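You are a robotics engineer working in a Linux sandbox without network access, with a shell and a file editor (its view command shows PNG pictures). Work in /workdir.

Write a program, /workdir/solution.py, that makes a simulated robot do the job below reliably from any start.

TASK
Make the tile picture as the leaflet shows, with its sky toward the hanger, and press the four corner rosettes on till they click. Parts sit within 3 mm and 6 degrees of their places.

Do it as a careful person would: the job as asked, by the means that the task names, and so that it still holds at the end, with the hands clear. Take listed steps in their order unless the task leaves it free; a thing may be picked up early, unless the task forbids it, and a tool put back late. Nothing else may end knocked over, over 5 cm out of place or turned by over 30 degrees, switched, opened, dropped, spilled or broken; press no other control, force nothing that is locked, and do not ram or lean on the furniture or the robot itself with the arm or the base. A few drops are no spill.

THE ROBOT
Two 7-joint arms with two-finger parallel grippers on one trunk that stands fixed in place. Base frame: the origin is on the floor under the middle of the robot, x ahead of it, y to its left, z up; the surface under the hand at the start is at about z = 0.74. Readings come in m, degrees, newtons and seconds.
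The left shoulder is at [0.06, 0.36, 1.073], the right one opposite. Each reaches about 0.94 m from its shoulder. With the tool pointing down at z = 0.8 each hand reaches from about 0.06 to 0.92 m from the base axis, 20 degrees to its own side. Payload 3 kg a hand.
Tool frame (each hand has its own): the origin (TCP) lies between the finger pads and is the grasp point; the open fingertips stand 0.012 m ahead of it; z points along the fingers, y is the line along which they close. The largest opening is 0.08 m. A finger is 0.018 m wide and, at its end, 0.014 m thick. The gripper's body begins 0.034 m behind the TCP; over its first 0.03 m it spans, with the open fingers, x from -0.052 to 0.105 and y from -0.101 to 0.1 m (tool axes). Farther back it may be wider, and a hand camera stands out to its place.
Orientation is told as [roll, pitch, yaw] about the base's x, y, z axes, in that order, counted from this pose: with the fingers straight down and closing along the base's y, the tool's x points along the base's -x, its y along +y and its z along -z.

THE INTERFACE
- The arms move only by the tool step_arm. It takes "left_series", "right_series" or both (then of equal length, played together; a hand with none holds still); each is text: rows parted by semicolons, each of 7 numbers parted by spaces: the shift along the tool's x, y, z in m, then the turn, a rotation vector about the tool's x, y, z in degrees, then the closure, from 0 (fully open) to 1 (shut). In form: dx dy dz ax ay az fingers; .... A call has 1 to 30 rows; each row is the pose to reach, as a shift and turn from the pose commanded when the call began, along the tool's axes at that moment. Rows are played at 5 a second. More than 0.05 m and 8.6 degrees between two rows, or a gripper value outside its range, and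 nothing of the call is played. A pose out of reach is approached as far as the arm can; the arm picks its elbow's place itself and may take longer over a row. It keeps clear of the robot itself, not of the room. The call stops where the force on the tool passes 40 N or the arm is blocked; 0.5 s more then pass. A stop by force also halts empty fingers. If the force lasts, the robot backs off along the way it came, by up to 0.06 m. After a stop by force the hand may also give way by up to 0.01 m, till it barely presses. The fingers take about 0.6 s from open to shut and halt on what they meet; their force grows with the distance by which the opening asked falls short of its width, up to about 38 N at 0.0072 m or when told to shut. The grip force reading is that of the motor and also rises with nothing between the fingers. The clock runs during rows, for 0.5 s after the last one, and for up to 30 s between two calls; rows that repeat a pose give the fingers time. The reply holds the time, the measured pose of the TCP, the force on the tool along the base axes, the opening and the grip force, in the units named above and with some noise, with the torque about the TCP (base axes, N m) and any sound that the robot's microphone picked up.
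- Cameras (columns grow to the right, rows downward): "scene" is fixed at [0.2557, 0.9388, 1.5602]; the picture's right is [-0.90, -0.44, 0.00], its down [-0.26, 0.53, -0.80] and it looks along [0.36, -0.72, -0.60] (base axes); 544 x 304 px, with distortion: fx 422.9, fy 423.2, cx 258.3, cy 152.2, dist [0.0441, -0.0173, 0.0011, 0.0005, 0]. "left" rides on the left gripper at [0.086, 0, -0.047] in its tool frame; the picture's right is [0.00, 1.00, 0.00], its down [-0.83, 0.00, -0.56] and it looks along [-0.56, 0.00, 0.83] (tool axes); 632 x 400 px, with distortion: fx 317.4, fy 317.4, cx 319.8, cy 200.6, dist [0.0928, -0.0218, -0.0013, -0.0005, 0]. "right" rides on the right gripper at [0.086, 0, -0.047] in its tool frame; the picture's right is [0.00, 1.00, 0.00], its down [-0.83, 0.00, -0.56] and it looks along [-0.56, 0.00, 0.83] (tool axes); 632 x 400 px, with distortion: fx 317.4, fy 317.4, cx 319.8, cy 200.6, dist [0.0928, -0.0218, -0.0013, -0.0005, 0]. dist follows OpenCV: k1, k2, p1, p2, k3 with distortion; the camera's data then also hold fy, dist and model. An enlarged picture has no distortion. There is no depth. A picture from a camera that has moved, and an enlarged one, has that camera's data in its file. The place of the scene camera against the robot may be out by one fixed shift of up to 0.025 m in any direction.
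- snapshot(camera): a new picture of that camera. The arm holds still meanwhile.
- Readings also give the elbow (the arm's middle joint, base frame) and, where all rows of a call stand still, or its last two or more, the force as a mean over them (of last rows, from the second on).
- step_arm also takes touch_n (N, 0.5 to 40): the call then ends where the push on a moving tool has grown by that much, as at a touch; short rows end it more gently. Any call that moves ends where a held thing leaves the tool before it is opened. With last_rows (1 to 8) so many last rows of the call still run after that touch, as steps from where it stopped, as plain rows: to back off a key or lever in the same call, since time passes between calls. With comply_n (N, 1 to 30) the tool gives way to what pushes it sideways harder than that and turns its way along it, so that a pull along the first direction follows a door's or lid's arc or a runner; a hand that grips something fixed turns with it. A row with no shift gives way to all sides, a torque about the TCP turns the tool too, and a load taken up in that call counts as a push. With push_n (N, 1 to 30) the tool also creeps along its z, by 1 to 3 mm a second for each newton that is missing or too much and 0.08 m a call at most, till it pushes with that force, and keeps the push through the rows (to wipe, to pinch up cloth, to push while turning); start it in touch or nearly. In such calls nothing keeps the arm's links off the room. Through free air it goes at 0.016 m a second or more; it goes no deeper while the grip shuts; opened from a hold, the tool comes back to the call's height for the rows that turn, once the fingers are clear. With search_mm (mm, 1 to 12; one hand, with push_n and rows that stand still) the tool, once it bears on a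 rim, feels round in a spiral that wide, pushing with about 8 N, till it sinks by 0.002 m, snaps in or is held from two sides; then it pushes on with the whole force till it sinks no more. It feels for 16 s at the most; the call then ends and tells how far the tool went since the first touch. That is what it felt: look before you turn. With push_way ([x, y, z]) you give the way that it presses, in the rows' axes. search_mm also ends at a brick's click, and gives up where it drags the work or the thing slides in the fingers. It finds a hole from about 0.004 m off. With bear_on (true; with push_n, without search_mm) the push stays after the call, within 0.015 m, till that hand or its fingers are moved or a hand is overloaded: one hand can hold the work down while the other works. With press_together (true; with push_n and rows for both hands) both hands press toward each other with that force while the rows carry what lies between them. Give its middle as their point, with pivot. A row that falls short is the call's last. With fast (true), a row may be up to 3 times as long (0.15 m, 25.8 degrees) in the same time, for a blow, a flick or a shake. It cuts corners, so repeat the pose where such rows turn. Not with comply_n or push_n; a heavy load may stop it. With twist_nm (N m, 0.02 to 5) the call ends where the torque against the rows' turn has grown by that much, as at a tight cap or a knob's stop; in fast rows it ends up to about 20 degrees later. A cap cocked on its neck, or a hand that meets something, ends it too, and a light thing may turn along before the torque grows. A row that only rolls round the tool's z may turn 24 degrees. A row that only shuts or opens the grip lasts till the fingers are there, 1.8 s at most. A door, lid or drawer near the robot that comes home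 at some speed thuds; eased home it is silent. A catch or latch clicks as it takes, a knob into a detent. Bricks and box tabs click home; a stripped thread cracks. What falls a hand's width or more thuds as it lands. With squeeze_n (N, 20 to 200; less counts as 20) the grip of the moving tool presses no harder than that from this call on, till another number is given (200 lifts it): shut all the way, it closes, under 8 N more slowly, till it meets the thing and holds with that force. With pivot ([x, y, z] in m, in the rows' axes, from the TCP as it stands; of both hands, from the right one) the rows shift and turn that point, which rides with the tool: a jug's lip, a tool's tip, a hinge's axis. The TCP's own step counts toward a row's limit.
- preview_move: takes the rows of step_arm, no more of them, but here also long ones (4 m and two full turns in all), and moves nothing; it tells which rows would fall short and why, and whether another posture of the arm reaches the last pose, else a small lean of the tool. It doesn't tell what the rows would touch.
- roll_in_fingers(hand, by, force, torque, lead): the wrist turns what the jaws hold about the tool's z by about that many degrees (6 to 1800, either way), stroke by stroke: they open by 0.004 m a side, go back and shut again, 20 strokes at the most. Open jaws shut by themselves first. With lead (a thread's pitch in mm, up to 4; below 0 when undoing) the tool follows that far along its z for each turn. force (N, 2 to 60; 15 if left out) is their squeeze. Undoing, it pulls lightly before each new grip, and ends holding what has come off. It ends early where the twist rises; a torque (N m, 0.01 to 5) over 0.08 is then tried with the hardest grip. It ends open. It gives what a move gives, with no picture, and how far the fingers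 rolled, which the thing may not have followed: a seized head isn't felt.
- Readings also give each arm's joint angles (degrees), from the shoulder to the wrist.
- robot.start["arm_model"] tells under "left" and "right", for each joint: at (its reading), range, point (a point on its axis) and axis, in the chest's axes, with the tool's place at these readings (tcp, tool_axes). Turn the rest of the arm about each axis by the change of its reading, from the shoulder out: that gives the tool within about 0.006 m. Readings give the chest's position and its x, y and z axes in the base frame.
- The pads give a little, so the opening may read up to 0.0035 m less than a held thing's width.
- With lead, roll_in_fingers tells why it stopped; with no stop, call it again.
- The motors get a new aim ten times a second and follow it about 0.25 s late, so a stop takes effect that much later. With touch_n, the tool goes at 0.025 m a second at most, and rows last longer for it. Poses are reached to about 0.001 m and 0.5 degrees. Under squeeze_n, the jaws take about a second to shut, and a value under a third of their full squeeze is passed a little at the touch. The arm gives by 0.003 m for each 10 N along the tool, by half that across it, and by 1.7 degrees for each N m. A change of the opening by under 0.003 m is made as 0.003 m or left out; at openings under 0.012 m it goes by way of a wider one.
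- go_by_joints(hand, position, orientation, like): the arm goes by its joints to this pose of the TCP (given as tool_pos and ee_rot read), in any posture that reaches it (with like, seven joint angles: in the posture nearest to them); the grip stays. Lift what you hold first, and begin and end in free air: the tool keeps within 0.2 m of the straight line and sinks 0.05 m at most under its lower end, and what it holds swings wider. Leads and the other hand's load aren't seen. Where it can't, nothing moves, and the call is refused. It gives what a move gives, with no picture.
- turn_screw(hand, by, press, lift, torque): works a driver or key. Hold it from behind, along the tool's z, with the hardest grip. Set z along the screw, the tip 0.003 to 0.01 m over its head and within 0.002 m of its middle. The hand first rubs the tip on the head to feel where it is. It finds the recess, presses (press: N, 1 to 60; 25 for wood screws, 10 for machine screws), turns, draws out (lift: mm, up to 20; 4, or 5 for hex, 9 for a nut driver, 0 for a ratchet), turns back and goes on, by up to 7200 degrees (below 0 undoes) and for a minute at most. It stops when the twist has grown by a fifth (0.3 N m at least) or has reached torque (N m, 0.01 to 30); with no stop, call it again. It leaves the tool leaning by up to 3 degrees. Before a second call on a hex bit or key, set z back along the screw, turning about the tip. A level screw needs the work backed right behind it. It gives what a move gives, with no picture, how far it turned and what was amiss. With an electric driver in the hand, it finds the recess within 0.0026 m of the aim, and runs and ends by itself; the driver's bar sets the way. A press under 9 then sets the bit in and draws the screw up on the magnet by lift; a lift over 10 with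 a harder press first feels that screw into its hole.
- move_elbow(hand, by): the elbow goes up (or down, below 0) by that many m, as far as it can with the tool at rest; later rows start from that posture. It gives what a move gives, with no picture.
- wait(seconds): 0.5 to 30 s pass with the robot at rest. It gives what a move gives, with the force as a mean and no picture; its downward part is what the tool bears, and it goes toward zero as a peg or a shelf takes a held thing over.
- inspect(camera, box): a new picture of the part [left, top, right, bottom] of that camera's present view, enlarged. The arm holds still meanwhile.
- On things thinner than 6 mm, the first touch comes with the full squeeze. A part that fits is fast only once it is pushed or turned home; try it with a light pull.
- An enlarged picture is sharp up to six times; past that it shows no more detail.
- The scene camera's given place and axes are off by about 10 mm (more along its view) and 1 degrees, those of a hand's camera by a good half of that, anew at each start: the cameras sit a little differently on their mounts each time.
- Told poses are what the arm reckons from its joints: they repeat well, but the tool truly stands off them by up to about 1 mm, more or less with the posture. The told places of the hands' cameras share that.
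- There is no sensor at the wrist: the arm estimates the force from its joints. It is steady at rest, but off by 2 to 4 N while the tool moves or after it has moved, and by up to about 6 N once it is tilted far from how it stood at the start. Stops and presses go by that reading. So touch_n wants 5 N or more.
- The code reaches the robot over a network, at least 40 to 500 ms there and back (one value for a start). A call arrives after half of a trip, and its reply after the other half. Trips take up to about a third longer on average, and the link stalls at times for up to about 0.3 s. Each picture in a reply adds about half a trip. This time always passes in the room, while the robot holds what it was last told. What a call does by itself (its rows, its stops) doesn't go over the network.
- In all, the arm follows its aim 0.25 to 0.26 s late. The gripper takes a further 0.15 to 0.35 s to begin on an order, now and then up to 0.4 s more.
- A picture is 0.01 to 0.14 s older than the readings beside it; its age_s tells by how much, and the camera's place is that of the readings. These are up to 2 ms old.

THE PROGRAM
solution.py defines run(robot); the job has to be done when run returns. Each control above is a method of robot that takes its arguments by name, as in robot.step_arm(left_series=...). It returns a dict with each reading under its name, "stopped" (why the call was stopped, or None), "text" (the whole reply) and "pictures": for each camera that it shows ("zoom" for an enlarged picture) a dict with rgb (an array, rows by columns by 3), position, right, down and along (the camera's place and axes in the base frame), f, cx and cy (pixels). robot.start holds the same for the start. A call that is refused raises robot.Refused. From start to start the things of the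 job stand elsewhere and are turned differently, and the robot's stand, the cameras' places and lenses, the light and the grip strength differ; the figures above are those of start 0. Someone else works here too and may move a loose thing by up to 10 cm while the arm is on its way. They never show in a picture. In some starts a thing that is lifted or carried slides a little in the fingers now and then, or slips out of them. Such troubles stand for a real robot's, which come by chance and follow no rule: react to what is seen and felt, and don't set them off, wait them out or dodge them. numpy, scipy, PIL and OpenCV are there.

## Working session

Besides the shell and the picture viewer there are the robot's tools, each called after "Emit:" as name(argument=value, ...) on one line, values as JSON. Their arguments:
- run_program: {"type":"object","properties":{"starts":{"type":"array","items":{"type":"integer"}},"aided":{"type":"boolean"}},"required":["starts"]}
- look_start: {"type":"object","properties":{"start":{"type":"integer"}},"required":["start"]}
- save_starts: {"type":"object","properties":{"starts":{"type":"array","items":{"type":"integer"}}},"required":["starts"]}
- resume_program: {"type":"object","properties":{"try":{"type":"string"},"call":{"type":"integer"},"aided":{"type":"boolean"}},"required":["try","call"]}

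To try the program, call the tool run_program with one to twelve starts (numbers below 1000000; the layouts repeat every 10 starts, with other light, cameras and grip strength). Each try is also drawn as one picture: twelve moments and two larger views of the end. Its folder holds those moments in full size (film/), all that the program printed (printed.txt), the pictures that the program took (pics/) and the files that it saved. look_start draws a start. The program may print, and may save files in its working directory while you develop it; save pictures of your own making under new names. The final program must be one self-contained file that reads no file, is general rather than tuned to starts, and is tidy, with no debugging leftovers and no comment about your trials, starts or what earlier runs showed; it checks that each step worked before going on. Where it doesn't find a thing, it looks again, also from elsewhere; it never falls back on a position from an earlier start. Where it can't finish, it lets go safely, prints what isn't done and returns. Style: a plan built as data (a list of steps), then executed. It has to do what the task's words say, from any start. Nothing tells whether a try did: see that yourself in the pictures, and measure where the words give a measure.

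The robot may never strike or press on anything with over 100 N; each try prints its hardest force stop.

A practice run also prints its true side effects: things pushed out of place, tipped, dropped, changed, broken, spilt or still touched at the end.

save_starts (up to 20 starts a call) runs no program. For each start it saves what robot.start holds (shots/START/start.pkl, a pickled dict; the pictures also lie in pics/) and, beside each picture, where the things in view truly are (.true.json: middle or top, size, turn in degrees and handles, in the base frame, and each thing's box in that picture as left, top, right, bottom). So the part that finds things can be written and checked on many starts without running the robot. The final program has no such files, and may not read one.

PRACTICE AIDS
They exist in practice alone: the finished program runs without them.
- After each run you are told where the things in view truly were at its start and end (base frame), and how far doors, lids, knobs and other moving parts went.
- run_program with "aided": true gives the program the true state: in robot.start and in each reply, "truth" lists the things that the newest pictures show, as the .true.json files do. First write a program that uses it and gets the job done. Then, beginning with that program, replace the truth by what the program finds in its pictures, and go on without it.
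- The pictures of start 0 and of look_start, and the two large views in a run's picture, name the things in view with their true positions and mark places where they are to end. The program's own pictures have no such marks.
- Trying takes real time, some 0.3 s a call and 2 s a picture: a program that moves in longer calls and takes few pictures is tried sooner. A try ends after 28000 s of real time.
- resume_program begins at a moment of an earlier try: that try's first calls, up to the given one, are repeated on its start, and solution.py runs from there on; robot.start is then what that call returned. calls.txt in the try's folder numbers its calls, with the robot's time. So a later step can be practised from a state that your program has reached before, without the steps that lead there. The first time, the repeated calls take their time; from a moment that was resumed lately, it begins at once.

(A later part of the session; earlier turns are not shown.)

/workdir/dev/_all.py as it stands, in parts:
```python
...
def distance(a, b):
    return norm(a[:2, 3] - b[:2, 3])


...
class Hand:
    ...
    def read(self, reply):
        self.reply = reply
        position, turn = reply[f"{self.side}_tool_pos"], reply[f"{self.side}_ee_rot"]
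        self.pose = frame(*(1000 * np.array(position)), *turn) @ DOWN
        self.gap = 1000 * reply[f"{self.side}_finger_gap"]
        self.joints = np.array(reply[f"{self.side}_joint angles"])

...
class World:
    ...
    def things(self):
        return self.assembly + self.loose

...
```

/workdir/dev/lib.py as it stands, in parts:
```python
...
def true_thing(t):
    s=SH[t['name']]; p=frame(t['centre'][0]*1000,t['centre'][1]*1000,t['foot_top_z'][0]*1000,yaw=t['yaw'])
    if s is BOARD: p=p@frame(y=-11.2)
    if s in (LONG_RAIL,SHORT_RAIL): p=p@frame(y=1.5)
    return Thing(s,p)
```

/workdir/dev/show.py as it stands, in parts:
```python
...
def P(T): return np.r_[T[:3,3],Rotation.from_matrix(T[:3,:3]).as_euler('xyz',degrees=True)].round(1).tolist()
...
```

```bash
cd /workdir/dev; cat src/70_job.py
```

```text
# ---------------------------------------------------------------- the job

CLEARANCE = 12.0     # over everything under the hand's way
OVERVIEWS = ((700, 150), (680, 420))    # x, and y toward the hand's own side
MORE_VIEWS = ((560, 250), (780, 280), (600, 0))
SETBACKS_A_STEP = 8


class Job:
    def __init__(self, robot, plan):
        self.robot, self.plan = robot, plan
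        self.hands = [Hand(robot, "right"), Hand(robot, "left")]
        self.world = World()
        self.clicked = set()
        self.calibrated = self.up_to_date = False

    @property
    def steps_left(self):
        return [step for step in self.plan if step.name not in self.world.seated
                or step.clicks and step.name not in self.clicked]

    @property
    def holder(self):
        return next((hand for hand in self.hands if hand.held), None)

    # ------------------------------------------------------------ getting about

    def go(self, hand, pose):
        """Take the hand to a pose over the top of everything, with the other hand out of the way."""
        for other in self.hands:
            if other is not hand and distance(other.pose, other.rest) > 30:
                self.travel(other, other.rest)
        self.travel(hand, pose)

    def travel(self, hand, pose):
        stopped = hand.play(self.route(hand, pose))
        if stopped == "out of reach" and distance(hand.pose, pose) > 3:
            hand.move(raised(hand.aim, max(0.0, self.world.table + 180 - hand.pose[2, 3])))
            hand.unwind()
            stopped = hand.play(self.route(hand, pose))
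        if stopped and norm(hand.pose[:3, 3] - pose[:3, 3]) > 3:
            raise Trouble(f"the {hand.side} hand did not get through: {stopped}")

    def route(self, hand, pose):
        points = hand_points(0, max(hand.gap, FULL_OPENING * (1 - hand.closure)))
        if hand.held:
            points = np.vstack([points, apply(hand.hold, hand.held.shape.edges[::2, :3])])
        obstacles = self.world.obstacles(hand.held)
        start, end = hand.aim, pose
        if not close_to(start, end, 12, 9):
            lifts = [(self.world.lift(apply(at, points), obstacles, 10) + CLEARANCE, at[2, 3])
                     for at in [start] + hand.path(start, end, 18)]
            if max(lift for lift, _ in lifts) > 0:
                level = max(lift + z for lift, z in lifts)
                start, end = (raised(p, max(0.0, level - p[2, 3])) for p in (start, end))
        poses = []
        for a, b in ((hand.aim, start), (start, end), (end, pose)):
            if not np.allclose(a, b, atol=1e-3):
                poses += hand.path(a, b)
        return poses + [pose]

    def look_at(self, hand, point, away, lean=18.0, yaw=None):
        """A view of the point, with the wrist turned as little from yaw as reach allows."""
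        yaw = heading(hand.aim @ DOWN) if yaw is None else yaw
        obstacles = self.world.obstacles(hand.held)
        for turn, more in itertools.product((0, -20, 20, -45, 45, -90, 90, 135, -135, 180), (0, -15, 15)):
            pose = hand.looking_at(point, yaw + turn, lean + more, away)
            if (hand.can_reach(pose, PICK_REACH)
                    and self.world.lift(apply(pose, hand_points(0, 80)), obstacles, 10) < -15):
                self.go(hand, pose)
                return hand.look()
        raise Trouble(f"the {hand.side} hand cannot look there")

    def overview(self, hand, x, y):
        if not hand.held:
            hand.closure = 0.0
        return self.look_at(hand, np.array([x, hand.sign * y, self.world.table]), 390, 18, 0)

    # ------------------------------------------------------------ finding things

    def missing_shapes(self):
        missing = [step.shape for step in self.plan]
        for thing in [*self.world.seated.values(), *self.world.loose]:
            missing.remove(thing.shape)
        return missing

    def get_bearings(self):
        """Find the kit, and use it to measure how each camera sits on its hand."""
        world = self.world = World()
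        views = {hand: [self.overview(hand, x, y) for x, y in OVERVIEWS] for hand in self.hands}
        overviews = [view for hand in self.hands for view in views[hand]]
        world.map_table(overviews)
        world.find_board(overviews, UNCALIBRATED)
        world.find_missing(overviews, self.missing_shapes(), UNCALIBRATED)
        targets = [t for t in world.things if t.shape is not ROSETTE]
        if not targets:
            raise Trouble("none of the kit was seen")
        heights = []
        for hand in self.hands[::-1]:
            near = min(targets, key=lambda t: distance(t.pose, frame(640, hand.sign * 150)))
            facing = hand.bearing(near.pose)
            views[hand] += [
                self.look_at(hand, near.pose[:3, 3], away, lean, facing - hand.sign * turn)
                for turn, lean, away in ((180, 24, 230), (90, -8, 240), (0, 28, 220), (-85, -8, 240))]
            heights.append(calibrate(hand, views[hand], world.things, world.table))
            world.table = np.mean(heights)
        self.calibrated = True
        world.map_table([view for hand in self.hands for view in views[hand]])
        self.up_to_date = self.take_stock(overviews)

    def take_stock(self, views):
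        """Check what is known against the views, and look for the rest. True if all is found."""
        world = self.world
        carried = [hand.held for hand in self.hands]
        for thing in [t for t in world.loose if t not in carried]:
            whole = [v for v in views if v.visible(thing.points(), thing, []).mean() > 0.3
                     and v.inside(v.project(thing.points())).all()]
            if whole and not world.confirm([thing], whole):
                world.loose.remove(thing)
        if not (world.board and world.confirm(world.assembly, views) or world.find_board(views, LYING)):
            return False
        return not world.find_missing(views, self.missing_shapes(), LYING)

    def survey(self):
        """Look over the table, from more and more places, until everything is accounted for."""
        views = []
        places = [(hand, x, y) for spots in (OVERVIEWS, MORE_VIEWS)
                  for hand in sorted(self.hands, key=lambda h: -distance(h.pose, h.rest))
                  for x, y in spots]
        for count, place in enumerate(places, 1):
            views.append(self.overview(*place))
            if count >= 2 * len(OVERVIEWS) and self.take_stock(views):
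                break
        if not self.world.board:
            raise Trouble("the board was not found")
        self.up_to_date = True

    def look_at_board(self, hand, turn=0.0):
        """A view of the whole board, with the board fitted to it."""
        world = self.world
        yaw = heading(hand.aim @ DOWN) + turn
        view = self.look_at(hand, apply(world.board.pose, (0, 0, RIM)), 215, 12, yaw)
        if not world.confirm(world.assembly, [view], 8):
            raise Trouble("the board is not where it was")
        return view

    # ------------------------------------------------------------ taking and setting down

    def take(self, thing, choose):
        """Take a thing by the pick that choose() gives. False if a close look leaves no such pick."""
        world = self.world
        group = world.assembly if thing is world.board else [thing]
        seen_by = None
        for _ in range(5):
            pick = choose()
            if pick is None:
                return False
            hand, tool = pick.hand, thing.pose @ pick.grasp.pose
            over = raised(tool, 55)
            hand.closure = 1 - pick.opening / FULL_OPENING
            if seen_by is hand and close_to(hand.pose, over, 12, 17):
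                break
            self.go(hand, over)
            if not world.confirm(group, [hand.look()]):
                raise Trouble(f"the {thing.shape.name} is not where it was")
            seen_by = hand
        else:
            raise Trouble(f"the {thing.shape.name} does not look the same twice")
        hand.move(raised(tool, thing.points()[:, 2].max() + 5 - apply(tool, (0, 0, FINGERTIP))[2]))
        if hand.move(tool, 3, touch_n=10) and hand.pose[2, 3] > tool[2, 3] + 1.5:
            hand.move(over)
            raise Trouble(f"the fingers met something over the {thing.shape.name}")
        hand.set_opening(0)
        if abs(hand.gap - pick.grasp.width + PAD_GIVE) > 2.5:
            hand.set_opening(pick.opening)
            hand.move(over)
            raise Trouble(f"the fingers did not close on the {thing.shape.name}")
        seen, planned = inv(hand.pose) @ thing.pose, inv(pick.grasp.pose)
        hand.hold = frame(seen[0, 3] - planned[0, 3], 0, seen[2, 3] - planned[2, 3]) @ planned
        hand.held, hand.width = thing, hand.gap
        return True

    def measure_hold(self, hand, view):
        """See how the part sits in the fingers: as it was taken, or slid and turned between them."""
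        part = hand.held
        view.riders = view.riders[:1]
        carrier, best = Thing(part.shape, part.pose), (0.0, None)
        roll = 4 if part.shape is ROSETTE else 0.6
        for ranges, pitch in ((spread(3, 0, 3, 0, 0, 0), 0.1), (spread(4, 0, 4, 0, 7, 0), 3),
                              (spread(12, 0, 9, 0, 18, 0), 4)):
            carrier.pose = part.pose
            search_edges([carrier], [view], [], ranges, hand.hold)
            support, _ = fit_edges([carrier], [view], [], spread(4, 0.6, 1.5, 0.3, pitch, roll), hand.hold)
            if support > best[0] + 0.1:
                best = support, carrier.pose
        if best[0] < 0.45:
            raise Trouble(f"the {part.shape.name} cannot be made out in the fingers")
        hand.hold = inv(hand.pose) @ best[1]
        part.pose = hand.pose @ hand.hold
        view.riders.append(Thing(part.shape, part.pose))

    def set_down(self, hand, pose):
        """Set the held part down on the table at this pose."""
        part = hand.held
        self.go(hand, raised(pose, 25) @ inv(hand.hold))
        self.measure_hold(hand, hand.look())
        tool = pose @ inv(hand.hold)
        hand.move(raised(tool, 8))
        hand.move(raised(tool, -0.8), 2, touch_n=8)
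        if hand.pose[2, 3] > tool[2, 3] + 4:
            hand.move(raised(tool, 50))
            raise Trouble(f"the {part.shape.name} met something over its spot")
        hand.release(hand.width + 10)
        part.pose = self.world.flat(part.pose)
        hand.move(raised(hand.aim, 45))

    def put_aside(self, hand):
        world, part = self.world, hand.held
        spot = spot_for(world, hand, part, hand.hold, hand.width, free_spots(world, part), anywhere)
        if spot is None:
            raise Trouble(f"there is no room to set the {part.shape.name} down")
        self.set_down(hand, spot)

    def move_part(self, part, useful, keep_clear=()):
        """Put a part at another spot on the table, leaning the hand if it lies far away."""
        world = self.world
        grasps = part_grasps(part.shape, (0, 8, 15, 22, 28, 33, 37))
        chosen = []

        def choose():
            spots = free_spots(world, part, keep_clear)
            for pick in possible_picks(world, self.hands, part, grasps)[:40]:
                hold = inv(pick.grasp.pose)
                spot = spot_for(world, pick.hand, part, hold, pick.grasp.width, spots, useful)
                if spot is not None:
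                    chosen[:] = pick.hand, spot
                    return pick
            return None

        if not self.take(part, choose):
            raise Trouble(f"there is no way to move the {part.shape.name}")
        self.set_down(*chosen)

    def bring_board_near(self):
        """Draw the board to where the hands reach all its places, clearing its way first."""
        world = self.world
        for _ in range(8):
            if board_in_reach(self.hands, world.board.pose, self.steps_left, WORK_REACH - 5):
                return
            pick, goal, ground, in_way = board_move(world, self.hands, self.steps_left)
            if in_way:
                self.move_part(in_way[0], anywhere, [ground])
                continue
            self.take(world.board, lambda: pick)
            hand, tool = pick.hand, goal @ inv(pick.hand.hold)
            hand.held = None
            hand.move(raised(tool, hand.aim[2, 3] - tool[2, 3]), 8)
            shift_group(world.assembly, world.flat(hand.pose @ hand.hold))
            hand.release(pick.opening)
            hand.move(raised(hand.aim, 45))
            self.look_at_board(hand)
        raise Trouble("the board does not come into reach")

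    # ------------------------------------------------------------ seating

    def fetch(self, step):
        """Get a part for the step into a hand that can seat it."""
        world = self.world
        for _ in range(4):
            parts = [t for t in world.loose if t.shape is step.shape]
            parts = [t for t in parts if not world.on_table(t)] or parts
            if not parts:
                raise Trouble(f"no {step.shape.name} was found")
            costs = seating_costs(world, self.hands, step, parts[0])
            if not costs:
                raise Trouble(f"no hand has room to seat the {step.name}")
            picks = {part: direct_pick(world, part, costs) for part in parts}
            part = min(parts, key=lambda t: picks[t].cost if picks[t]
                       else 1000 + distance(t.pose, world.board.pose))
            if picks[part] is None:
                self.move_part(part, good_for(world, part, costs))
            elif self.take(part, lambda: direct_pick(world, part, costs)):
                return
        raise Trouble(f"the {step.name} could not be taken")

    def hover(self, hand, step):
        """Measure the held part and the board from over its place. Gives the tool's pose there."""
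        world, part = self.world, hand.held
        for attempt in range(4):
            seating = best_seating(world, hand, step, hand.hold, hand.width + PAD_GIVE,
                                   world.obstacles(part), PICK_REACH)
            if seating is None:
                return None
            tool = world.board.pose @ step.place @ seating[1] @ inv(hand.hold)
            if attempt and close_to(hand.pose, raised(tool, 27), 5, 4):
                return tool
            self.go(hand, raised(tool, 27))
            view = hand.look()
            self.measure_hold(hand, view)
            if not world.confirm(world.assembly, [view]):
                raise Trouble("the board is not where it was")
        raise Trouble(f"the {step.name} does not stay put in the fingers")

    def seat(self, hand, step):
        world, part = self.world, hand.held
        tool = self.hover(hand, step)
        if tool is None:
            self.put_aside(hand)
            raise Trouble(f"the {step.name} has to be taken anew")
        fall = fall_height(world, step, tool, hand.width + PAD_GIVE, world.obstacles(part))
        entry, end = beside(world, tool, step.enter), beside(world, tool, step.end)
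        slide_at = max(step.slide_at, fall)
        hand.move(raised(entry, 22 if step.clicks else 14))
        self.lower(hand, step, raised(entry, slide_at))
        hand.move(raised(end, slide_at), 2)
        if step.clicks:
            self.lower(hand, step, raised(end, 6.5))
            self.press(hand, step)
        elif not fall:
            self.lower(hand, step, raised(end, -0.3))
        hand.release(hand.width + PAD_GIVE + RELEASE_ROOM)
        part.pose = tool @ hand.hold
        world.loose.remove(part)
        world.seated[step.name] = part
        hand.move(raised(hand.aim, 30), 15)

    def lower(self, hand, step, pose):
        hand.move(pose, 2, touch_n=9)
        if hand.pose[2, 3] > pose[2, 3] + 2:
            hand.move(raised(hand.aim, 22))
            raise Trouble(f"the {step.name} did not go down into its place")

    def press(self, hand, step):
        for force in (18, 30):
            hand.play([hand.aim] * 12, push_n=force)
            if hand.heard("click"):
                self.clicked.add(step.name)
                return

    def press_again(self, step):
        """Press a rosette that stands on its pin with the tips of the shut fingers."""
        world = self.world
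        knob = world.board.pose @ step.place
        options = [(hand, knob @ grasp_at(0, 0, KNOB_TOP, yaw, 0))
                   for hand in self.hands for yaw in range(0, 360, 45)]
        hand, tool = min((o for o in options if o[0].can_reach(o[1], FULL_REACH)), key=lambda o: strain(*o))
        hand.closure = 1.0
        self.go(hand, raised(tool, 14))
        hand.move(tool, 2, touch_n=8)
        self.press(hand, step)
        hand.move(raised(hand.aim, 30))
        if step.name not in self.clicked:
            raise Trouble(f"the {step.name} did not click")
        return hand

    def sits(self, step, view):
        """Fit a seated part to the view; True if it is in its place."""
        world, part = self.world, self.world.seated[step.name]
        start = part.pose
        search_edges([part], [view], world.things, spread(5, 5, 0, 0, 0, 5))
        support, _ = fit_edges([part], [view], world.things, spread(4, 4, 1, 1, 1, 6))
        shift, turn, lean = off_place(world.board, step, part)
        low, high = step.play
        if support < 0.45:
            part.pose = start
            return False
        if (shift[:2] < low).any() or (shift[:2] > high).any() or abs(shift[2]) > 2 or abs(turn) > 5 or lean > 3:
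            return False
        on_board = inv(world.board.pose) @ part.pose
        part.pose = world.board.pose @ frame(*on_board[:2, 3], step.place[2, 3], yaw=heading(on_board))
        return True

    def review(self, hand, steps):
        """Look whether these steps' parts are in place; those that are not count as loose again."""
        for turn in (0, 90, 90):
            view = self.look_at_board(hand, turn)
            steps = [step for step in steps if not self.sits(step, view)]
            if not steps:
                return
        for step in steps:
            self.world.loose.append(self.world.seated.pop(step.name))
            self.clicked.discard(step.name)
        raise Trouble(f"the {steps[0].name} does not sit right")

    # ------------------------------------------------------------ all of it

    def advance(self, step):
        world = self.world
        if self.holder and self.holder.held.shape is not step.shape:
            self.put_aside(self.holder)
        if step.name in world.seated:
            hand = self.press_again(step)
        else:
            if not self.holder:
                self.bring_board_near()
                self.fetch(step)
            hand = self.holder
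            self.seat(hand, step)
        tiles = [s for s in self.plan if is_tile(s.shape) and s.name in world.seated]
        self.review(hand, tiles if is_tile(step.shape) else [step])

    def execute(self):
        setbacks = dict.fromkeys((step.name for step in self.plan), 0)
        while self.steps_left and max(setbacks.values()) < SETBACKS_A_STEP:
            step = self.steps_left[0]
            try:
                if not self.calibrated:
                    self.get_bearings()
                elif not self.up_to_date:
                    self.survey()
                else:
                    self.advance(step)
            except (Trouble, self.robot.Refused) as trouble:
                print(f"{step.name}: {trouble}")
                setbacks[step.name] += 1
                self.up_to_date = False
        self.withdraw()
        left = ", ".join(step.name for step in self.steps_left)
        print(f"Not done: {left}." if left else "The picture is made and its rosettes have clicked.")

    def withdraw(self):
        """Let go of what is held, and take both hands clear."""
        for hand in self.hands:
            try:
                if hand.held:
                    self.put_aside(hand)
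                self.travel(hand, hand.rest)
            except (Trouble, self.robot.Refused) as trouble:
                print(f"withdrawing: {trouble}")


def run(robot):
    Job(robot, build_plan()).execute()
```

```bash
cd /workdir/dev; cat mock.py tail.py build.sh show.py truth.py lib.py
```

```text
from show import *
import _all as A
from truth import things
class Rob:
    class Refused(Exception): pass
    def __init__(s,start): s.start=start
def make(seed,jitter=0,moves=0,verbose=False,tab=None):
    st=pickle.load(open(f'../shots/{seed%30}/start.pkl','rb')); rng=np.random.default_rng(seed)
    job=Job(Rob(st),build_plan()); w=job.world; ev=[]; job.ev=ev
    vs=[View(st['pictures'][h],camera_pose(st['pictures'][h])) for h in('left','right')]
    T={}
    for k in (0,10,20):
        for t in things(seed%10+k):
            if t['name'] in SH: T[t['name'],tuple(t['centre'])]=true_thing(t)
    T=list(T.values()); assert len(T)==15,len(T)
    for t in T: t.pose=t.pose@frame(*rng.normal(size=2)*jitter,0,yaw=rng.normal()*jitter)
    w.board=[t for t in T if t.shape is BOARD][0]; w.loose=[t for t in T if t.shape is not BOARD]
    w.map_table(vs); job.calibrated=job.up_to_date=True
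    for _ in range(moves):
        for _ in range(100):
            t=T[rng.integers(15)]; a=rng.uniform(0,6.28); r=rng.uniform(40,100); old=t.pose
            t.pose=frame(r*np.cos(a),r*np.sin(a))@t.pose@frame(yaw=rng.uniform(-15,15)); pts=apply(t.pose,t.shape.edges[:,:3])
            far=min(distance(t.pose,frame(*h.shoulder)) for h in job.hands)
            if w.lift(pts,w.obstacles(t),12)<2 and outside(pts,w.table_sides).max()<-10 and far<880 and t.pose[0,3]<915: break
            t.pose=old
    return job
def play(h,poses,**o):
    j=CUR[0]; w=j.world; ob=w.obstacles(h.held) if not getattr(j,'dragging',0) else []
    for p in poses:
        if h.reach(p)>FULL_REACH+1: j.ev.append(f'REACH {h.reach(p):.0f}')
    p=poses[-1]
    if len(poses)>3 and 'touch_n' not in o and not getattr(j,'fine',0):
        for q in poses[1:-1]:
            pts=hand_points(h.gap,h.gap)
            if h.held: pts=np.vstack([pts,apply(h.hold,h.held.shape.edges[::2,:3])])
            if norm(q[:2,3]-h.aim[:2,3])>8 and norm(q[:2,3]-p[:2,3])>8 and h.held is not None and w.lift(apply(q,pts),ob,0)>1.5: j.ev.append('HIT'); break
    h.aim=h.pose=p; j.calls=getattr(j,'calls',0)+1
    if h.closure<1 and not h.held: h.gap=80*(1-h.closure)
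    if h.held: h.held.pose=h.pose@h.hold
CUR=[None]
Hand.play=play; Hand.look=lambda h:None; Hand.heard=lambda h,s:s=='click'
World.confirm=lambda *a,**k:True; Job.measure_hold=lambda *a:None; Job.sits=lambda *a:True
def _survey(j): raise SystemExit
_take=Job.take
def take(j,t,choose):
    def c():
        p=choose()
        if p: p.hand.nextgap=p.grasp.width-.7; j.last=p
        return p
    r=_take(j,t,c)
    if r:
        p=j.last; j.ev.append(f"{t.shape.name.replace(' tile','').replace(' rail','')[:5]}:{p.hand.side[0]}"+(f"/L{tilt(p.grasp.pose@DOWN):.0f}" if tilt(p.grasp.pose@DOWN)>1 else '')+(f"/o{p.opening-p.grasp.width:.0f}" if p.opening-p.grasp.width<12 else ''))
    return r
Job.take=take
def set_opening(h,o):
    h.closure=float(np.clip(1-o/80,0,1)); h.gap=h.nextgap if o==0 else o
Hand.set_opening=set_opening
def go(seed,**k):
    j=make(seed,**k); CUR[0]=j; t0=time.time(); b0=j.world.board.pose; res='OK'
    try:
        while j.steps_left: j.advance(j.steps_left[0])
    except Trouble as e: res='FAIL '+j.steps_left[0].name+': '+str(e)
    return j,res,time.time()-t0,distance(b0,j.world.board.pose)
if __name__=='__main__':
    for s in eval(sys.argv[1]):
        j,res,t,d=go(s,**eval(sys.argv[2] if len(sys.argv)>2 else '{}'))
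        print(s,res,f'{t:.0f}s board {d:.0f}mm',len(j.ev),' '.join(j.ev) if len(sys.argv)<=3 or res!='OK' else '',flush=True)


# ======== DEV ONLY ========
import pickle as _pk, time as _tm, traceback as _tb, sys as _sys
_log=open('log.txt','w'); _S={'n':0}
def L(*a): _log.write(' '.join(str(x) for x in a)+'\n'); _log.flush()
def _t(T): t=to_twist(T); return np.r_[t[:3],np.degrees(t[3:])].round(2).tolist()
def _p(T): return np.r_[T[:3,3],Rotation.from_matrix(T[:3,:3]).as_euler('xyz',degrees=True)].round(1).tolist()
_TR={}
def _truth(r):
    tr=r.get('truth') or []
    if isinstance(tr,dict): tr=tr.get('things',[])
    for t in tr:
        if 'centre' not in t: continue
        c=np.array(t['centre'])*1000; old=_TR.setdefault(t['name'],[])
        if not any(norm(c-o)<2.5 for o in old):
            if _S['n']>32: L('  TRUTH',{k:v for k,v in t.items() if k not in('box','size')})
            old.append(c)
class _R:
    def __init__(s,r): s.r=r; s.start=r.start; s.Refused=r.Refused
    def __getattr__(s,n):
        f=getattr(s.r,n)
        def g(**k):
            _S['n']+=1; r=f(**k)
            if n=='step_arm':
                h='left' if 'left_series' in k else 'right'
                ex=[l for l in r['text'].split('\n') if not l.startswith(('t:','left_','right_','chest','left joints','right joints'))]
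                L('   #%d'%_S['n'],r['t'],h[0],k[h+'_series'].count(';')+1,{a:b for a,b in k.items() if 'series' not in a} or '',[round(v*1000,1) for v in r[h+'_tool_pos']],r[h+'_ee_rot'],'F',r[h+'_wrist_force'],'gap',round(r[h+'_finger_gap']*1000,1),'J',[int(x) for x in r[h+'_joint angles']],ex or '')
            elif n!='snapshot': L('   #%d'%_S['n'],n,k,r['text'][:60],[r[x+'_joint angles'] for x in ('left','right')])
            else:
                j=_S['job']; L('   #%d'%_S['n'],n,k); _truth(r)
                _pk.dump(dict(table=j.world.table,board=j.world.board and j.world.board.pose,seated={a:(t.shape.name,t.pose) for a,t in j.world.seated.items()},loose=[(t.shape.name,t.pose) for t in j.world.loose],
                    hands={h.side:dict(err=h.mount_error,mount=h.told_mount,gap=h.gap,held=h.held and h.held.shape.name,hold=h.hold,width=h.width) for h in j.hands}),open('s%03d.pkl'%_S['n'],'wb'))
            return r
        return g
def _wrap(c,n,post=None,pre=None):
    f=getattr(c,n)
    def g(*a,**k):
        t0=_tm.process_time()
        if pre: L('>',n,pre(*a,**k))
        try: r=f(*a,**k)
        except Trouble as e:
            if not getattr(e,'seen',0): L('!! TROUBLE',n,e); e.seen=1
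            raise
        if post: L('<',n,post(r,*a,**k),'%.1fs'%(_tm.process_time()-t0))
        return r
    setattr(c,n,g)
_settle=settle
def settle(*a,**k): _S['last']=r=_settle(*a,**k); return r
def _stock(r,j,*a): return r,round(float(j.world.table),2),[(h.side,_t(h.mount_error)) for h in j.hands],'missing',[s.name for s in j.missing_shapes()],[(t.shape.name,_p(t.pose)) for t in j.world.things+j.world.leaflet]
_wrap(Job,'take_stock',_stock)
def _conf(r,w,g,*a,**k): return g[0].shape.name,bool(r),np.round(_S['last'],2).tolist(),_p(g[0].pose)
_cf=World.confirm
def _cf2(w,g,v,*a,**k):
    r=_cf(w,g,v,*a,**k)
    if not r or not _S.get('stock') or g[0].shape is BOARD: L('< confirm',*_conf(r,w,g))
    return r
World.confirm=_cf2
_ts=Job.take_stock
def _ts2(j,v):
    _S['stock']=1
    try: return _ts(j,v)
    finally: _S['stock']=0
Job.take_stock=_ts2
_wrap(Job,'measure_hold',lambda r,j,h,v:(_t(h.hold@inv(_S['hold0'])),round(float(edge_support([h.held],[_nor(v)],[])[0]),2)))
def _nor(v):
    import copy; w=copy.copy(v); w.riders=v.riders[:1]; return w
def _took(r,j,t,c):
    for h in j.hands:
        if h.held: _S['hold0']=h.hold; return t.shape.name,h.side,_p(inv(h.hold)@DOWN),h.width
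    return r
_wrap(Job,'take',_took,lambda j,t,c:t.shape.name)
def _sit(r,j,s,v):
    p=j.world.seated[s.name]; a,b,c=off_place(j.world.board,s,p)
    return s.name,bool(r),round(float(edge_support([p],[v],j.world.things)[0]),2),a.round(2).tolist(),round(float(b),1),round(float(c),1)
_wrap(Job,'sits',_sit)
_wrap(Job,'advance',None,lambda j,s:'======== '+s.name)
_wrap(Job,'move_part',None,lambda j,p,*a:p.shape.name)
_wrap(Job,'set_down',None,lambda j,h,p:_p(p))
_wrap(Job,'seat',None,lambda j,h,s:h.side)
_init=Job.__init__
def _i(s,*a): _init(s,*a); _S['job']=s
Job.__init__=_i
_run=run
def run(robot):
    t0=_tm.time()
    try: _run(_R(robot))
    except Exception: L(_tb.format_exc()); print(_tb.format_exc()[-600:])
    print('real %.0f s, cpu %.0f s'%(_tm.time()-t0,_tm.process_time()),'left:',[s.name for s in _S['job'].steps_left])
#!/bin/bash
cd /workdir/dev; cat src/*.py > ../solution.py; [ "$1" = final ] || cat tail.py >> ../solution.py; python3 -m py_compile ../solution.py && wc -l ../solution.py
from lib import *
from mont import mont
BYNAME={s.name:s for s in SH.values()}
def rundir(run):
    r,_,st=str(run).partition('_'); return glob.glob(f'/workdir/runs/{int(r):03d}_start{st or "*"}')[0]
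def snaps(run): return sorted(int(os.path.basename(x)[1:-4]) for x in glob.glob(f'{rundir(run)}/s[0-9]*.pkl'))
def state(run,n):
    d=rundir(run)
    k=sorted(int(os.path.basename(x)[1:-4]) for x in glob.glob(f'{d}/s[0-9]*.pkl')).index(n)
    f=sorted([x for x in glob.glob(f'{d}/pics/*.png') if int(os.path.basename(x).split('_')[0])>0],key=lambda x:int(os.path.basename(x).split('_')[0]))[k]; side='left' if 'left' in f.split('/')[-1] else 'right'
    p=loadpic(f); s=pickle.load(open(f'{d}/s{n:03d}.pkl','rb')); h=s['hands'][side]
    told=camera_pose(p); tool=told@inv(h['mount'])
    riders=[Thing(finger_shape(h['gap']),tool)]
    held=None
    if h['held']: held=Thing(BYNAME[h['held']],tool@h['hold']); riders.append(held)
    v=View(p,told@h['err'],riders)
    w=World(); w.table=s['table']
    if s['board'] is not None: w.board=Thing(BOARD,s['board'])
    w.seated={k:Thing(BYNAME[a],b) for k,(a,b) in s['seated'].items()}
    w.loose=[Thing(BYNAME[a],b) for a,b in s['loose']]
    if held:
        t=min([t for t in w.loose if t.shape is held.shape],key=lambda t:norm(t.pose[:3,3]-held.pose[:3,3]),default=None)
        if t: w.loose.remove(t)
    return v,w,held,tool,h
def P(T): return np.r_[T[:3,3],Rotation.from_matrix(T[:3,:3]).as_euler('xyz',degrees=True)].round(1).tolist()
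if __name__=='__main__':
    run=sys.argv[1]; ims=[]
    for n in sys.argv[2:]:
        raw=n.endswith('r'); n=int(n.rstrip('r'))
        v,w,held,tool,h=state(run,n)
        im=draw(v,[] if raw else w.things+([held] if held else [])); cv2.putText(im,str(n),(4,24),0,0.9,(0,255,255),2); ims.append(im)
    mont(ims,'/workdir/dev/m.png',2 if len(ims)>1 else 1,*( (948,600) if len(ims)>1 else (1264,800)))
import json,glob
def things(s):
    seen={}
    for c in ['scene','left','right']:
        for t in json.load(open(f'/workdir/shots/{s}/pics/000_{c}.true.json'))['things']:
            seen[(t['name'],tuple(t['centre']))]=t
    return [seen[k] for k in sorted(seen)]
import glob,sys,os
_src=''.join(open(f).read() for f in sorted(glob.glob('/workdir/dev/src/*.py')))
open('/workdir/dev/_all.py','w').write(_src)
sys.path.insert(0,'/workdir/dev')
from _all import *
import json,pickle,time
def loadpic(path):
    path=path.replace('.png','')
    p=json.load(open(path+'.json')); p['rgb']=cv2.imread(path+'.png')[...,::-1].copy(); return p
def draw(view,things,others=(),scale=2):
    im=cv2.resize(view.rgb[...,::-1],None,fx=scale,fy=scale,interpolation=cv2.INTER_CUBIC)
    for t in things:
        e=t.shape.edges_from(apply(inv(t.pose),view.pose[:3,3])); P=apply(t.pose,e[:,:3])
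        P=P[view.visible(P,t,list(things)+list(others))]
        for u in view.project(P): cv2.circle(im,tuple(int(a) for a in ((u+.5)*scale-.5)*8),6,(255,0,255),-1,cv2.LINE_AA,3)
    return im
SH={'backing board':BOARD,'corner rosette':ROSETTE,'long frame rail':LONG_RAIL,'short frame rail':SHORT_RAIL,**{n+' tile':s for n,s in TILES.items()}}
def true_thing(t):
    s=SH[t['name']]; p=frame(t['centre'][0]*1000,t['centre'][1]*1000,t['foot_top_z'][0]*1000,yaw=t['yaw'])
    if s is BOARD: p=p@frame(y=-11.2)
    if s in (LONG_RAIL,SHORT_RAIL): p=p@frame(y=1.5)
    return Thing(s,p)
```

```bash
cd /workdir/dev; ./build.sh; python3 - <<'E'
import re
s=open('mock.py').read()
s=s.replace("""    T={}
    for k in (0,10,20):
        for t in things(seed%10+k):
            if t['name'] in SH: T[t['name'],tuple(t['centre'])]=true_thing(t)
    T=list(T.values()); assert len(T)==15,len(T)
""","""    T=[]
    for k in (0,10,20):
        for t in things(seed%10+k):
            if t['name'] in SH:
                q=true_thing(t)
                if not any(o.shape is q.shape and distance(o.pose,q.pose)<12 for o in T): T.append(q)
    assert len(T)==15,(len(T),[(t.shape.name,P(t.pose)) for t in T])
""")
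open('mock.py','w').write(s)
E
export OMP_NUM_THREADS=1 OPENBLAS_NUM_THREADS=1; (timeout 500 python3 mock.py "range(0,5)" > o0.txt 2>&1 &) ; timeout 500 python3 mock.py "range(5,10)" > o1.txt 2>&1; sleep 20; cat o0.txt o1.txt
```

```text
1825 ../solution.py
0 OK 10s board 30mm 18 board:r sun:l/L15 sun:r palm:l cloud:l boat:l boat:r trunk:l hut:l long:r long:r short:r short:r roset:r roset:l roset:r/L15 roset:r roset:l
1 FAIL sun tile: there is no way to move the sun tile 2s board 42mm 1 board:r
2 OK 11s board 92mm 20 board:r sun:r palm:l/L8 palm:r cloud:l cloud:r boat:r trunk:r hut:l/L22 hut:r long:r long:r short:r short:r roset:r roset:r roset:l roset:r roset:l roset:r
3 OK 16s board 30mm 21 board:r sun:l/L8 sun:r palm:l/L22 palm:r cloud:l cloud:r boat:r trunk:l trunk:r hut:r long:r long:r short:r short:r roset:r roset:l roset:r roset:l roset:l roset:r
4 OK 11s board 20mm 20 board:r sun:l/L15 sun:r palm:r cloud:l cloud:r boat:r trunk:r hut:l hut:r long:r long:r short:r short:r roset:r roset:l roset:r/L28 roset:r roset:l/L33 roset:r
5 OK 11s board 64mm 19 board:r sun:l/L33 sun:r palm:l cloud:l boat:l boat:r trunk:l hut:l long:r long:r short:r short:r roset:r roset:l roset:l roset:r roset:l/L22 roset:l
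6 OK 19s board 118mm 22 long:r board:r sun:l sun:r palm:l palm:r cloud:l/L22 cloud:r boat:l boat:r trunk:r hut:r long:r long:r short:r short:r roset:r roset:l roset:r roset:l roset:l/L15 roset:l
7 OK 17s board 118mm 23 long:r board:r sun:r palm:l palm:r cloud:l cloud:r boat:r trunk:l trunk:r hut:l hut:r long:r long:r long:r short:r short:r roset:l roset:l roset:l roset:r roset:l/L22 roset:r
8 FAIL palm tile: there is no way to move the palm tile 2s board 20mm 2 board:r sun:l
9 OK 16s board 41mm 19 short:r/o10 board:l sun:l palm:l palm:r cloud:r cloud:r boat:l trunk:l hut:r long:r long:r short:r short:r roset:l roset:r roset:l roset:l/L8 roset:r
```

Emit:
run_program(starts=[0,2], aided=true)

```text
start 0: the program ran to its end; ended at 855 s after 374 calls; force stops 0; side effects: none; picture: runs/010_start0/film.png
truly, at the start (base frame, m): backing board middle [0.718, -0.069, 0.751], turned 85.0 degrees; sun tile middle [0.865, 0.121, 0.745], turned -25.0 degrees; palm tile middle [0.702, 0.337, 0.745], turned -150.0 degrees; cloud tile middle [0.848, 0.269, 0.745], turned 88.0 degrees; boat tile middle [0.76, 0.082, 0.745], turned 179.0 degrees; trunk tile middle [0.799, 0.398, 0.745], turned 105.0 degrees; hut tile middle [0.699, 0.196, 0.745], turned -26.0 degrees; long frame rail middle [0.695, -0.288, 0.749], turned 93.0 degrees; long frame rail middle [0.602, -0.39, 0.749], turned -47.0 degrees; short frame rail middle [0.762, -0.315, 0.749], turned 81.0 degrees; short frame rail middle [0.846, -0.319, 0.749], turned -49.0 degrees; corner rosette middle [0.766, 0.249, 0.756], turned -117.0 degrees; corner rosette middle [0.582, -0.012, 0.756], turned -156.0 degrees; corner rosette middle [0.599, 0.275, 0.756], turned 87.0 degrees;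 corner rosette middle [0.857, -0.106, 0.756], turned -123.0 degrees
truly, at the end (base frame, m): backing board middle [0.691, -0.077, 0.751], turned 101.0 degrees; sun tile middle [0.687, -0.128, 0.756], turned 102.0 degrees; palm tile middle [0.678, -0.081, 0.756], turned 102.0 degrees; cloud tile middle [0.668, -0.033, 0.756], turned 102.0 degrees; boat tile middle [0.735, -0.119, 0.756], turned 101.0 degrees; trunk tile middle [0.725, -0.071, 0.756], turned 102.0 degrees; hut tile middle [0.716, -0.024, 0.756], turned 102.0 degrees; long frame rail middle [0.645, -0.086, 0.762], turned 101.0 degrees; long frame rail middle [0.758, -0.064, 0.762], turned -78.0 degrees; short frame rail middle [0.718, -0.156, 0.762], turned -169.0 degrees; short frame rail middle [0.686, 0.005, 0.762], turned 11.0 degrees; corner rosette middle [0.766, 0.249, 0.756], turned -117.0 degrees; corner rosette middle [0.661, -0.168, 0.769], turned 9.0 degrees; corner rosette middle [0.599, 0.275, 0.756], turned 87.0 degrees; corner rosette middle [0.857, -0.106, 0.756], turned -123.0 degrees
top left rosette: the top left rosette did not go down into its place
top left rosette: the top left rosette did not click
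top left rosette: the top left rosette did not click
top left rosette: the top left rosette did not click
top left rosette: the top left rosette did not click
top left rosette: the top left rosette did not click
top left rosette: the top left rosette did not click
top left rosette: the top left rosette did not click
Not done: top left rosette, top right rosette, bottom left rosette, bottom right rosette.
real 1249 s, cpu 114 s left: ['top left rosette', 'top right rosette', 'bottom left rosette', 'bottom right rosette']

start 2: the program ran to its end; ended at 859 s after 381 calls; force stops 0; side effects: none; picture: runs/010_start2/film.png
truly, at the start (base frame, m): backing board middle [0.812, -0.152, 0.751], turned -90.0 degrees; sun tile middle [0.667, -0.432, 0.745], turned 132.0 degrees; palm tile middle [0.844, 0.161, 0.745], turned -98.0 degrees; cloud tile middle [0.696, 0.237, 0.745], turned 91.0 degrees; boat tile middle [0.626, 0.02, 0.745], turned -162.0 degrees; trunk tile middle [0.683, -0.06, 0.745], turned -168.0 degrees; hut tile middle [0.835, 0.043, 0.745], turned -88.0 degrees; long frame rail middle [0.59, -0.289, 0.749], turned 120.0 degrees; long frame rail middle [0.764, -0.495, 0.749], turned -98.0 degrees; short frame rail middle [0.581, -0.453, 0.749], turned 103.0 degrees; short frame rail middle [0.715, -0.626, 0.749], turned 154.0 degrees; corner rosette middle [0.76, 0.009, 0.756], turned -1.0 degrees; corner rosette middle [0.741, 0.165, 0.756], turned 159.0 degrees; corner rosette middle [0.631, 0.102, 0.756], turned 173.0 degrees; corner rosette middle [0.629, 0.208, 0.756], turned 133.0 degrees
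truly, at the end (base frame, m): backing board middle [0.762, -0.202, 0.751], turned -80.0 degrees; sun tile middle [0.766, -0.152, 0.756], turned -80.0 degrees; palm tile middle [0.775, -0.199, 0.756], turned -80.0 degrees; cloud tile middle [0.783, -0.247, 0.756], turned -80.0 degrees; boat tile middle [0.719, -0.16, 0.756], turned -80.0 degrees; trunk tile middle [0.727, -0.207, 0.756], turned -80.0 degrees; hut tile middle [0.735, -0.255, 0.756], turned -81.0 degrees; long frame rail middle [0.695, -0.213, 0.762], turned 100.0 degrees; long frame rail middle [0.807, -0.195, 0.762], turned -80.0 degrees; short frame rail middle [0.765, -0.284, 0.762], turned -171.0 degrees; corner rosette middle [0.76, 0.009, 0.756], turned -1.0 degrees; corner rosette middle [0.741, 0.165, 0.756], turned 159.0 degrees; corner rosette middle [0.629, 0.208, 0.756], turned 133.0 degrees
right rail: the right rail did not go down into its place
top left rosette: the top left rosette did not click
top left rosette: the top left rosette did not click
top left rosette: the top left rosette did not click
top left rosette: the top left rosette did not click
top left rosette: the top left rosette did not click
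top left rosette: the top left rosette did not click
top left rosette: the top left rosette did not click
top left rosette: the top left rosette did not click
Not done: top left rosette, top right rosette, bottom left rosette, bottom right rosette.
real 1303 s, cpu 131 s left: ['top left rosette', 'top right rosette', 'bottom left rosette', 'bottom right rosette']
```

```bash
cd /workdir/runs/010_start0; n=$(grep -n '======== top rail' log.txt | head -1 | cut -d: -f1); tail -n +$n log.txt | grep -v '^   #' | grep -v take_stock | cut -c1-200 | head -90
```

```text
> advance ======== top rail
> take long rail
< confirm long rail True [0.88, 0.71] [693.9, -287.5, 739.9, -0.0, 0.2, 93.0]
< take ('long rail', 'right', [0.4, -1.5, 22.1, 0.0, -0.0, 0.0], 22.2) 0.6s
> seat right
  TRUTH {'name': 'long frame rail', 'centre': [0.643, -0.089, 0.79], 'yaw': 100.0, 'tilt': 0, 'foot_top_z': [0.781, 0.799]}
< measure_hold ([-0.49, -0.38, 0.56, 0.02, -0.04, 0.07], 0.7) 0.1s
< confirm board True [0.93, 0.53] [699.1, -75.4, 740.2, -0.0, 0.1, 100.2]
  TRUTH {'name': 'long frame rail', 'centre': [0.642, -0.087, 0.762], 'yaw': 100.0, 'tilt': 0, 'foot_top_z': [0.753, 0.771]}
< confirm board True [0.91, 0.72] [699.2, -75.3, 740.0, -0.2, 0.1, 100.2]
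< sits ('top rail', True, 0.76, [-0.38, 0.36, 0.0], -0.1, 0.0) 0.0s
> advance ======== bottom rail
> take long rail
< confirm long rail True [0.82, 0.64] [605.2, -389.5, 740.5, 0.0, 0.1, -46.9]
< take ('long rail', 'right', [0.7, -1.5, 21.5, 0.0, -0.0, 180.0], 22.2) 0.5s
> seat right
  TRUTH {'name': 'long frame rail', 'centre': [0.755, -0.064, 0.789], 'yaw': -80.0, 'tilt': 0, 'foot_top_z': [0.779, 0.798]}
< measure_hold ([-2.26, -0.29, 0.52, -0.01, 0.03, -0.08], 0.71) 0.1s
< confirm board True [0.93, 0.5] [699.1, -75.5, 740.3, -0.0, 0.2, 100.3]
  TRUTH {'name': 'long frame rail', 'centre': [0.755, -0.067, 0.762], 'yaw': -80.0, 'tilt': 0, 'foot_top_z': [0.753, 0.771]}
< confirm board True [0.9, 0.72] [699.1, -75.6, 740.0, -0.1, 0.1, 100.2]
< sits ('bottom rail', True, 0.73, [-0.63, 0.05, -0.0], 0.0, 0.0) 0.1s
> advance ======== left rail
> take short rail
< confirm short rail True [0.9, 0.86] [761.0, -314.5, 740.1, -0.1, 0.3, 81.0]
< take ('short rail', 'right', [0.3, -1.5, 21.7, 0.0, -0.0, 0.0], 22.2) 0.5s
> seat right
  TRUTH {'name': 'short frame rail', 'centre': [0.713, -0.157, 0.788], 'yaw': -170.0, 'tilt': 0, 'foot_top_z': [0.779, 0.798]}
< measure_hold ([-0.59, -0.46, 0.66, 0.03, -0.02, 0.03], 0.77) 0.1s
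< confirm board True [0.88, 0.38] [699.1, -76.0, 740.3, -0.1, 0.3, 100.4]
  TRUTH {'name': 'short frame rail', 'centre': [0.714, -0.157, 0.762], 'yaw': -170.0, 'tilt': 0, 'foot_top_z': [0.753, 0.771]}
< confirm board True [0.92, 0.68] [699.1, -75.7, 740.2, -0.0, 0.1, 100.3]
< sits ('left rail', True, 0.78, [-0.35, -0.67, 0.0], -0.0, 0.0) 0.1s
> advance ======== right rail
> take short rail
< confirm short rail True [0.91, 0.93] [847.6, -317.3, 740.3, -0.1, 0.1, -49.0]
< take ('short rail', 'right', [-0.0, -1.5, 21.7, 0.0, -0.0, 0.0], 22.2) 0.6s
> seat right
  TRUTH {'name': 'short frame rail', 'centre': [0.684, 0.004, 0.788], 'yaw': 10.0, 'tilt': 0, 'foot_top_z': [0.778, 0.797]}
< measure_hold ([0.49, -0.32, 0.78, 0.03, -0.03, 0.03], 0.8) 0.1s
< confirm board True [0.86, 0.48] [699.5, -75.5, 740.2, -0.0, 0.0, 100.2]
  TRUTH {'name': 'short frame rail', 'centre': [0.685, 0.004, 0.762], 'yaw': 10.0, 'tilt': 0, 'foot_top_z': [0.753, 0.771]}
< confirm board True [0.9, 0.73] [699.4, -75.7, 740.3, -0.1, 0.1, 100.3]
< sits ('right rail', True, 0.79, [-0.45, -0.55, 0.0], -0.6, 0.0) 0.1s
> advance ======== top left rosette
> take rosette
< confirm rosette True [0.82, 0.62] [583.1, -12.3, 740.6, -0.0, -0.1, 112.4]
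< take ('rosette', 'right', [0.1, 0.0, 31.9, 0.0, -0.0, 0.0], 27.3) 0.6s
> seat right
  TRUTH {'name': 'corner rosette', 'centre': [0.656, -0.17, 0.795], 'yaw': 12.0, 'tilt': 0, 'foot_top_z': [0.779, 0.811]}
< measure_hold ([-1.12, -0.23, 0.49, 0.05, -0.02, -2.03], 0.84) 0.1s
< confirm board True [0.89, 0.0] [699.3, -75.6, 740.2, -0.1, 0.1, 100.3]
!! TROUBLE seat the top left rosette did not go down into its place
  TRUTH {'name': 'corner rosette', 'centre': [0.69, -0.151, 1.039], 'yaw': 91.0, 'tilt': 18, 'foot_top_z': [1.019, 1.058]}
  TRUTH {'name': 'corner rosette', 'centre': [0.671, -0.42, 1.038], 'yaw': 91.0, 'tilt': 18, 'foot_top_z': [1.019, 1.058]}
  TRUTH {'name': 'corner rosette', 'centre': [0.621, -0.531, 1.013], 'yaw': 92.0, 'tilt': 1, 'foot_top_z': [0.997, 1.029]}
< confirm board True [0.85, 0.61] [698.9, -76.5, 741.2, -0.1, -0.3, 100.2]
> advance ======== top left rosette
> seat right
< measure_hold ([-1.08, -0.09, 0.46, 0.02, -0.03, -3.19], 0.86) 0.1s
< confirm board True [0.9, 0.0] [699.4, -75.5, 740.1, -0.1, 0.1, 100.3]
  TRUTH {'name': 'corner rosette', 'centre': [0.658, -0.169, 0.769], 'yaw': 9.0, 'tilt': 0, 'foot_top_z': [0.753, 0.784]}
< confirm board True [0.88, 0.68] [700.3, -75.6, 740.3, -0.1, 0.1, 100.9]
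< sits ('top left rosette', True, 0.97, [0.53, -1.15, -0.0], -0.4, 0.0) 0.0s
> advance ======== top left rosette
!! TROUBLE advance the top left rosette did not click
< confirm board True [0.85, 0.61] [700.3, -76.3, 741.3, -0.0, -0.3, 100.9]
> advance ======== top left rosette
!! TROUBLE advance the top left rosette did not click
  TRUTH {'name': 'long frame rail', 'centre': [0.757, -0.065, 0.762], 'yaw': -79.0, 'tilt': 0, 'foot_top_z': [0.753, 0.771]}
< confirm board True [0.85, 0.61] [700.7, -76.1, 741.4, -0.0, -0.3, 101.0]
> advance ======== top left rosette
!! TROUBLE advance the top left rosette did not click
  TRUTH {'name': 'short frame rail', 'centre': [0.717, -0.156, 0.762], 'yaw': -169.0, 'tilt': 0, 'foot_top_z': [0.753, 0.771]}
< confirm board True [0.85, 0.61] [700.9, -75.8, 741.1, -0.1, -0.4, 101.1]
> advance ======== top left rosette
!! TROUBLE advance the top left rosette did not click
  TRUTH {'name': 'boat tile', 'centre': [0.734, -0.119, 0.756], 'yaw': 101.0, 'tilt': 0, 'foot_top_z': [0.751, 0.761]}
  TRUTH {'name': 'long frame rail', 'centre': [0.645, -0.086, 0.762], 'yaw': 101.0, 'tilt': 0, 'foot_top_z': [0.753, 0.771]}
< confirm board True [0.85, 0.6] [701.0, -75.7, 741.3, -0.0, -0.3, 101.2]
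> advance ======== top left rosette
!! TROUBLE advance the top left rosette did not click
< confirm board True [0.85, 0.61] [701.4, -75.6, 741.1, -0.1, -0.3, 101.3]
> advance ======== top left rosette
!! TROUBLE advance the top left rosette did not click
< confirm board True [0.86, 0.61] [701.6, -75.4, 741.2, -0.1, -0.3, 101.4]
> advance ======== top left rosette
!! TROUBLE advance the top left rosette did not click
```

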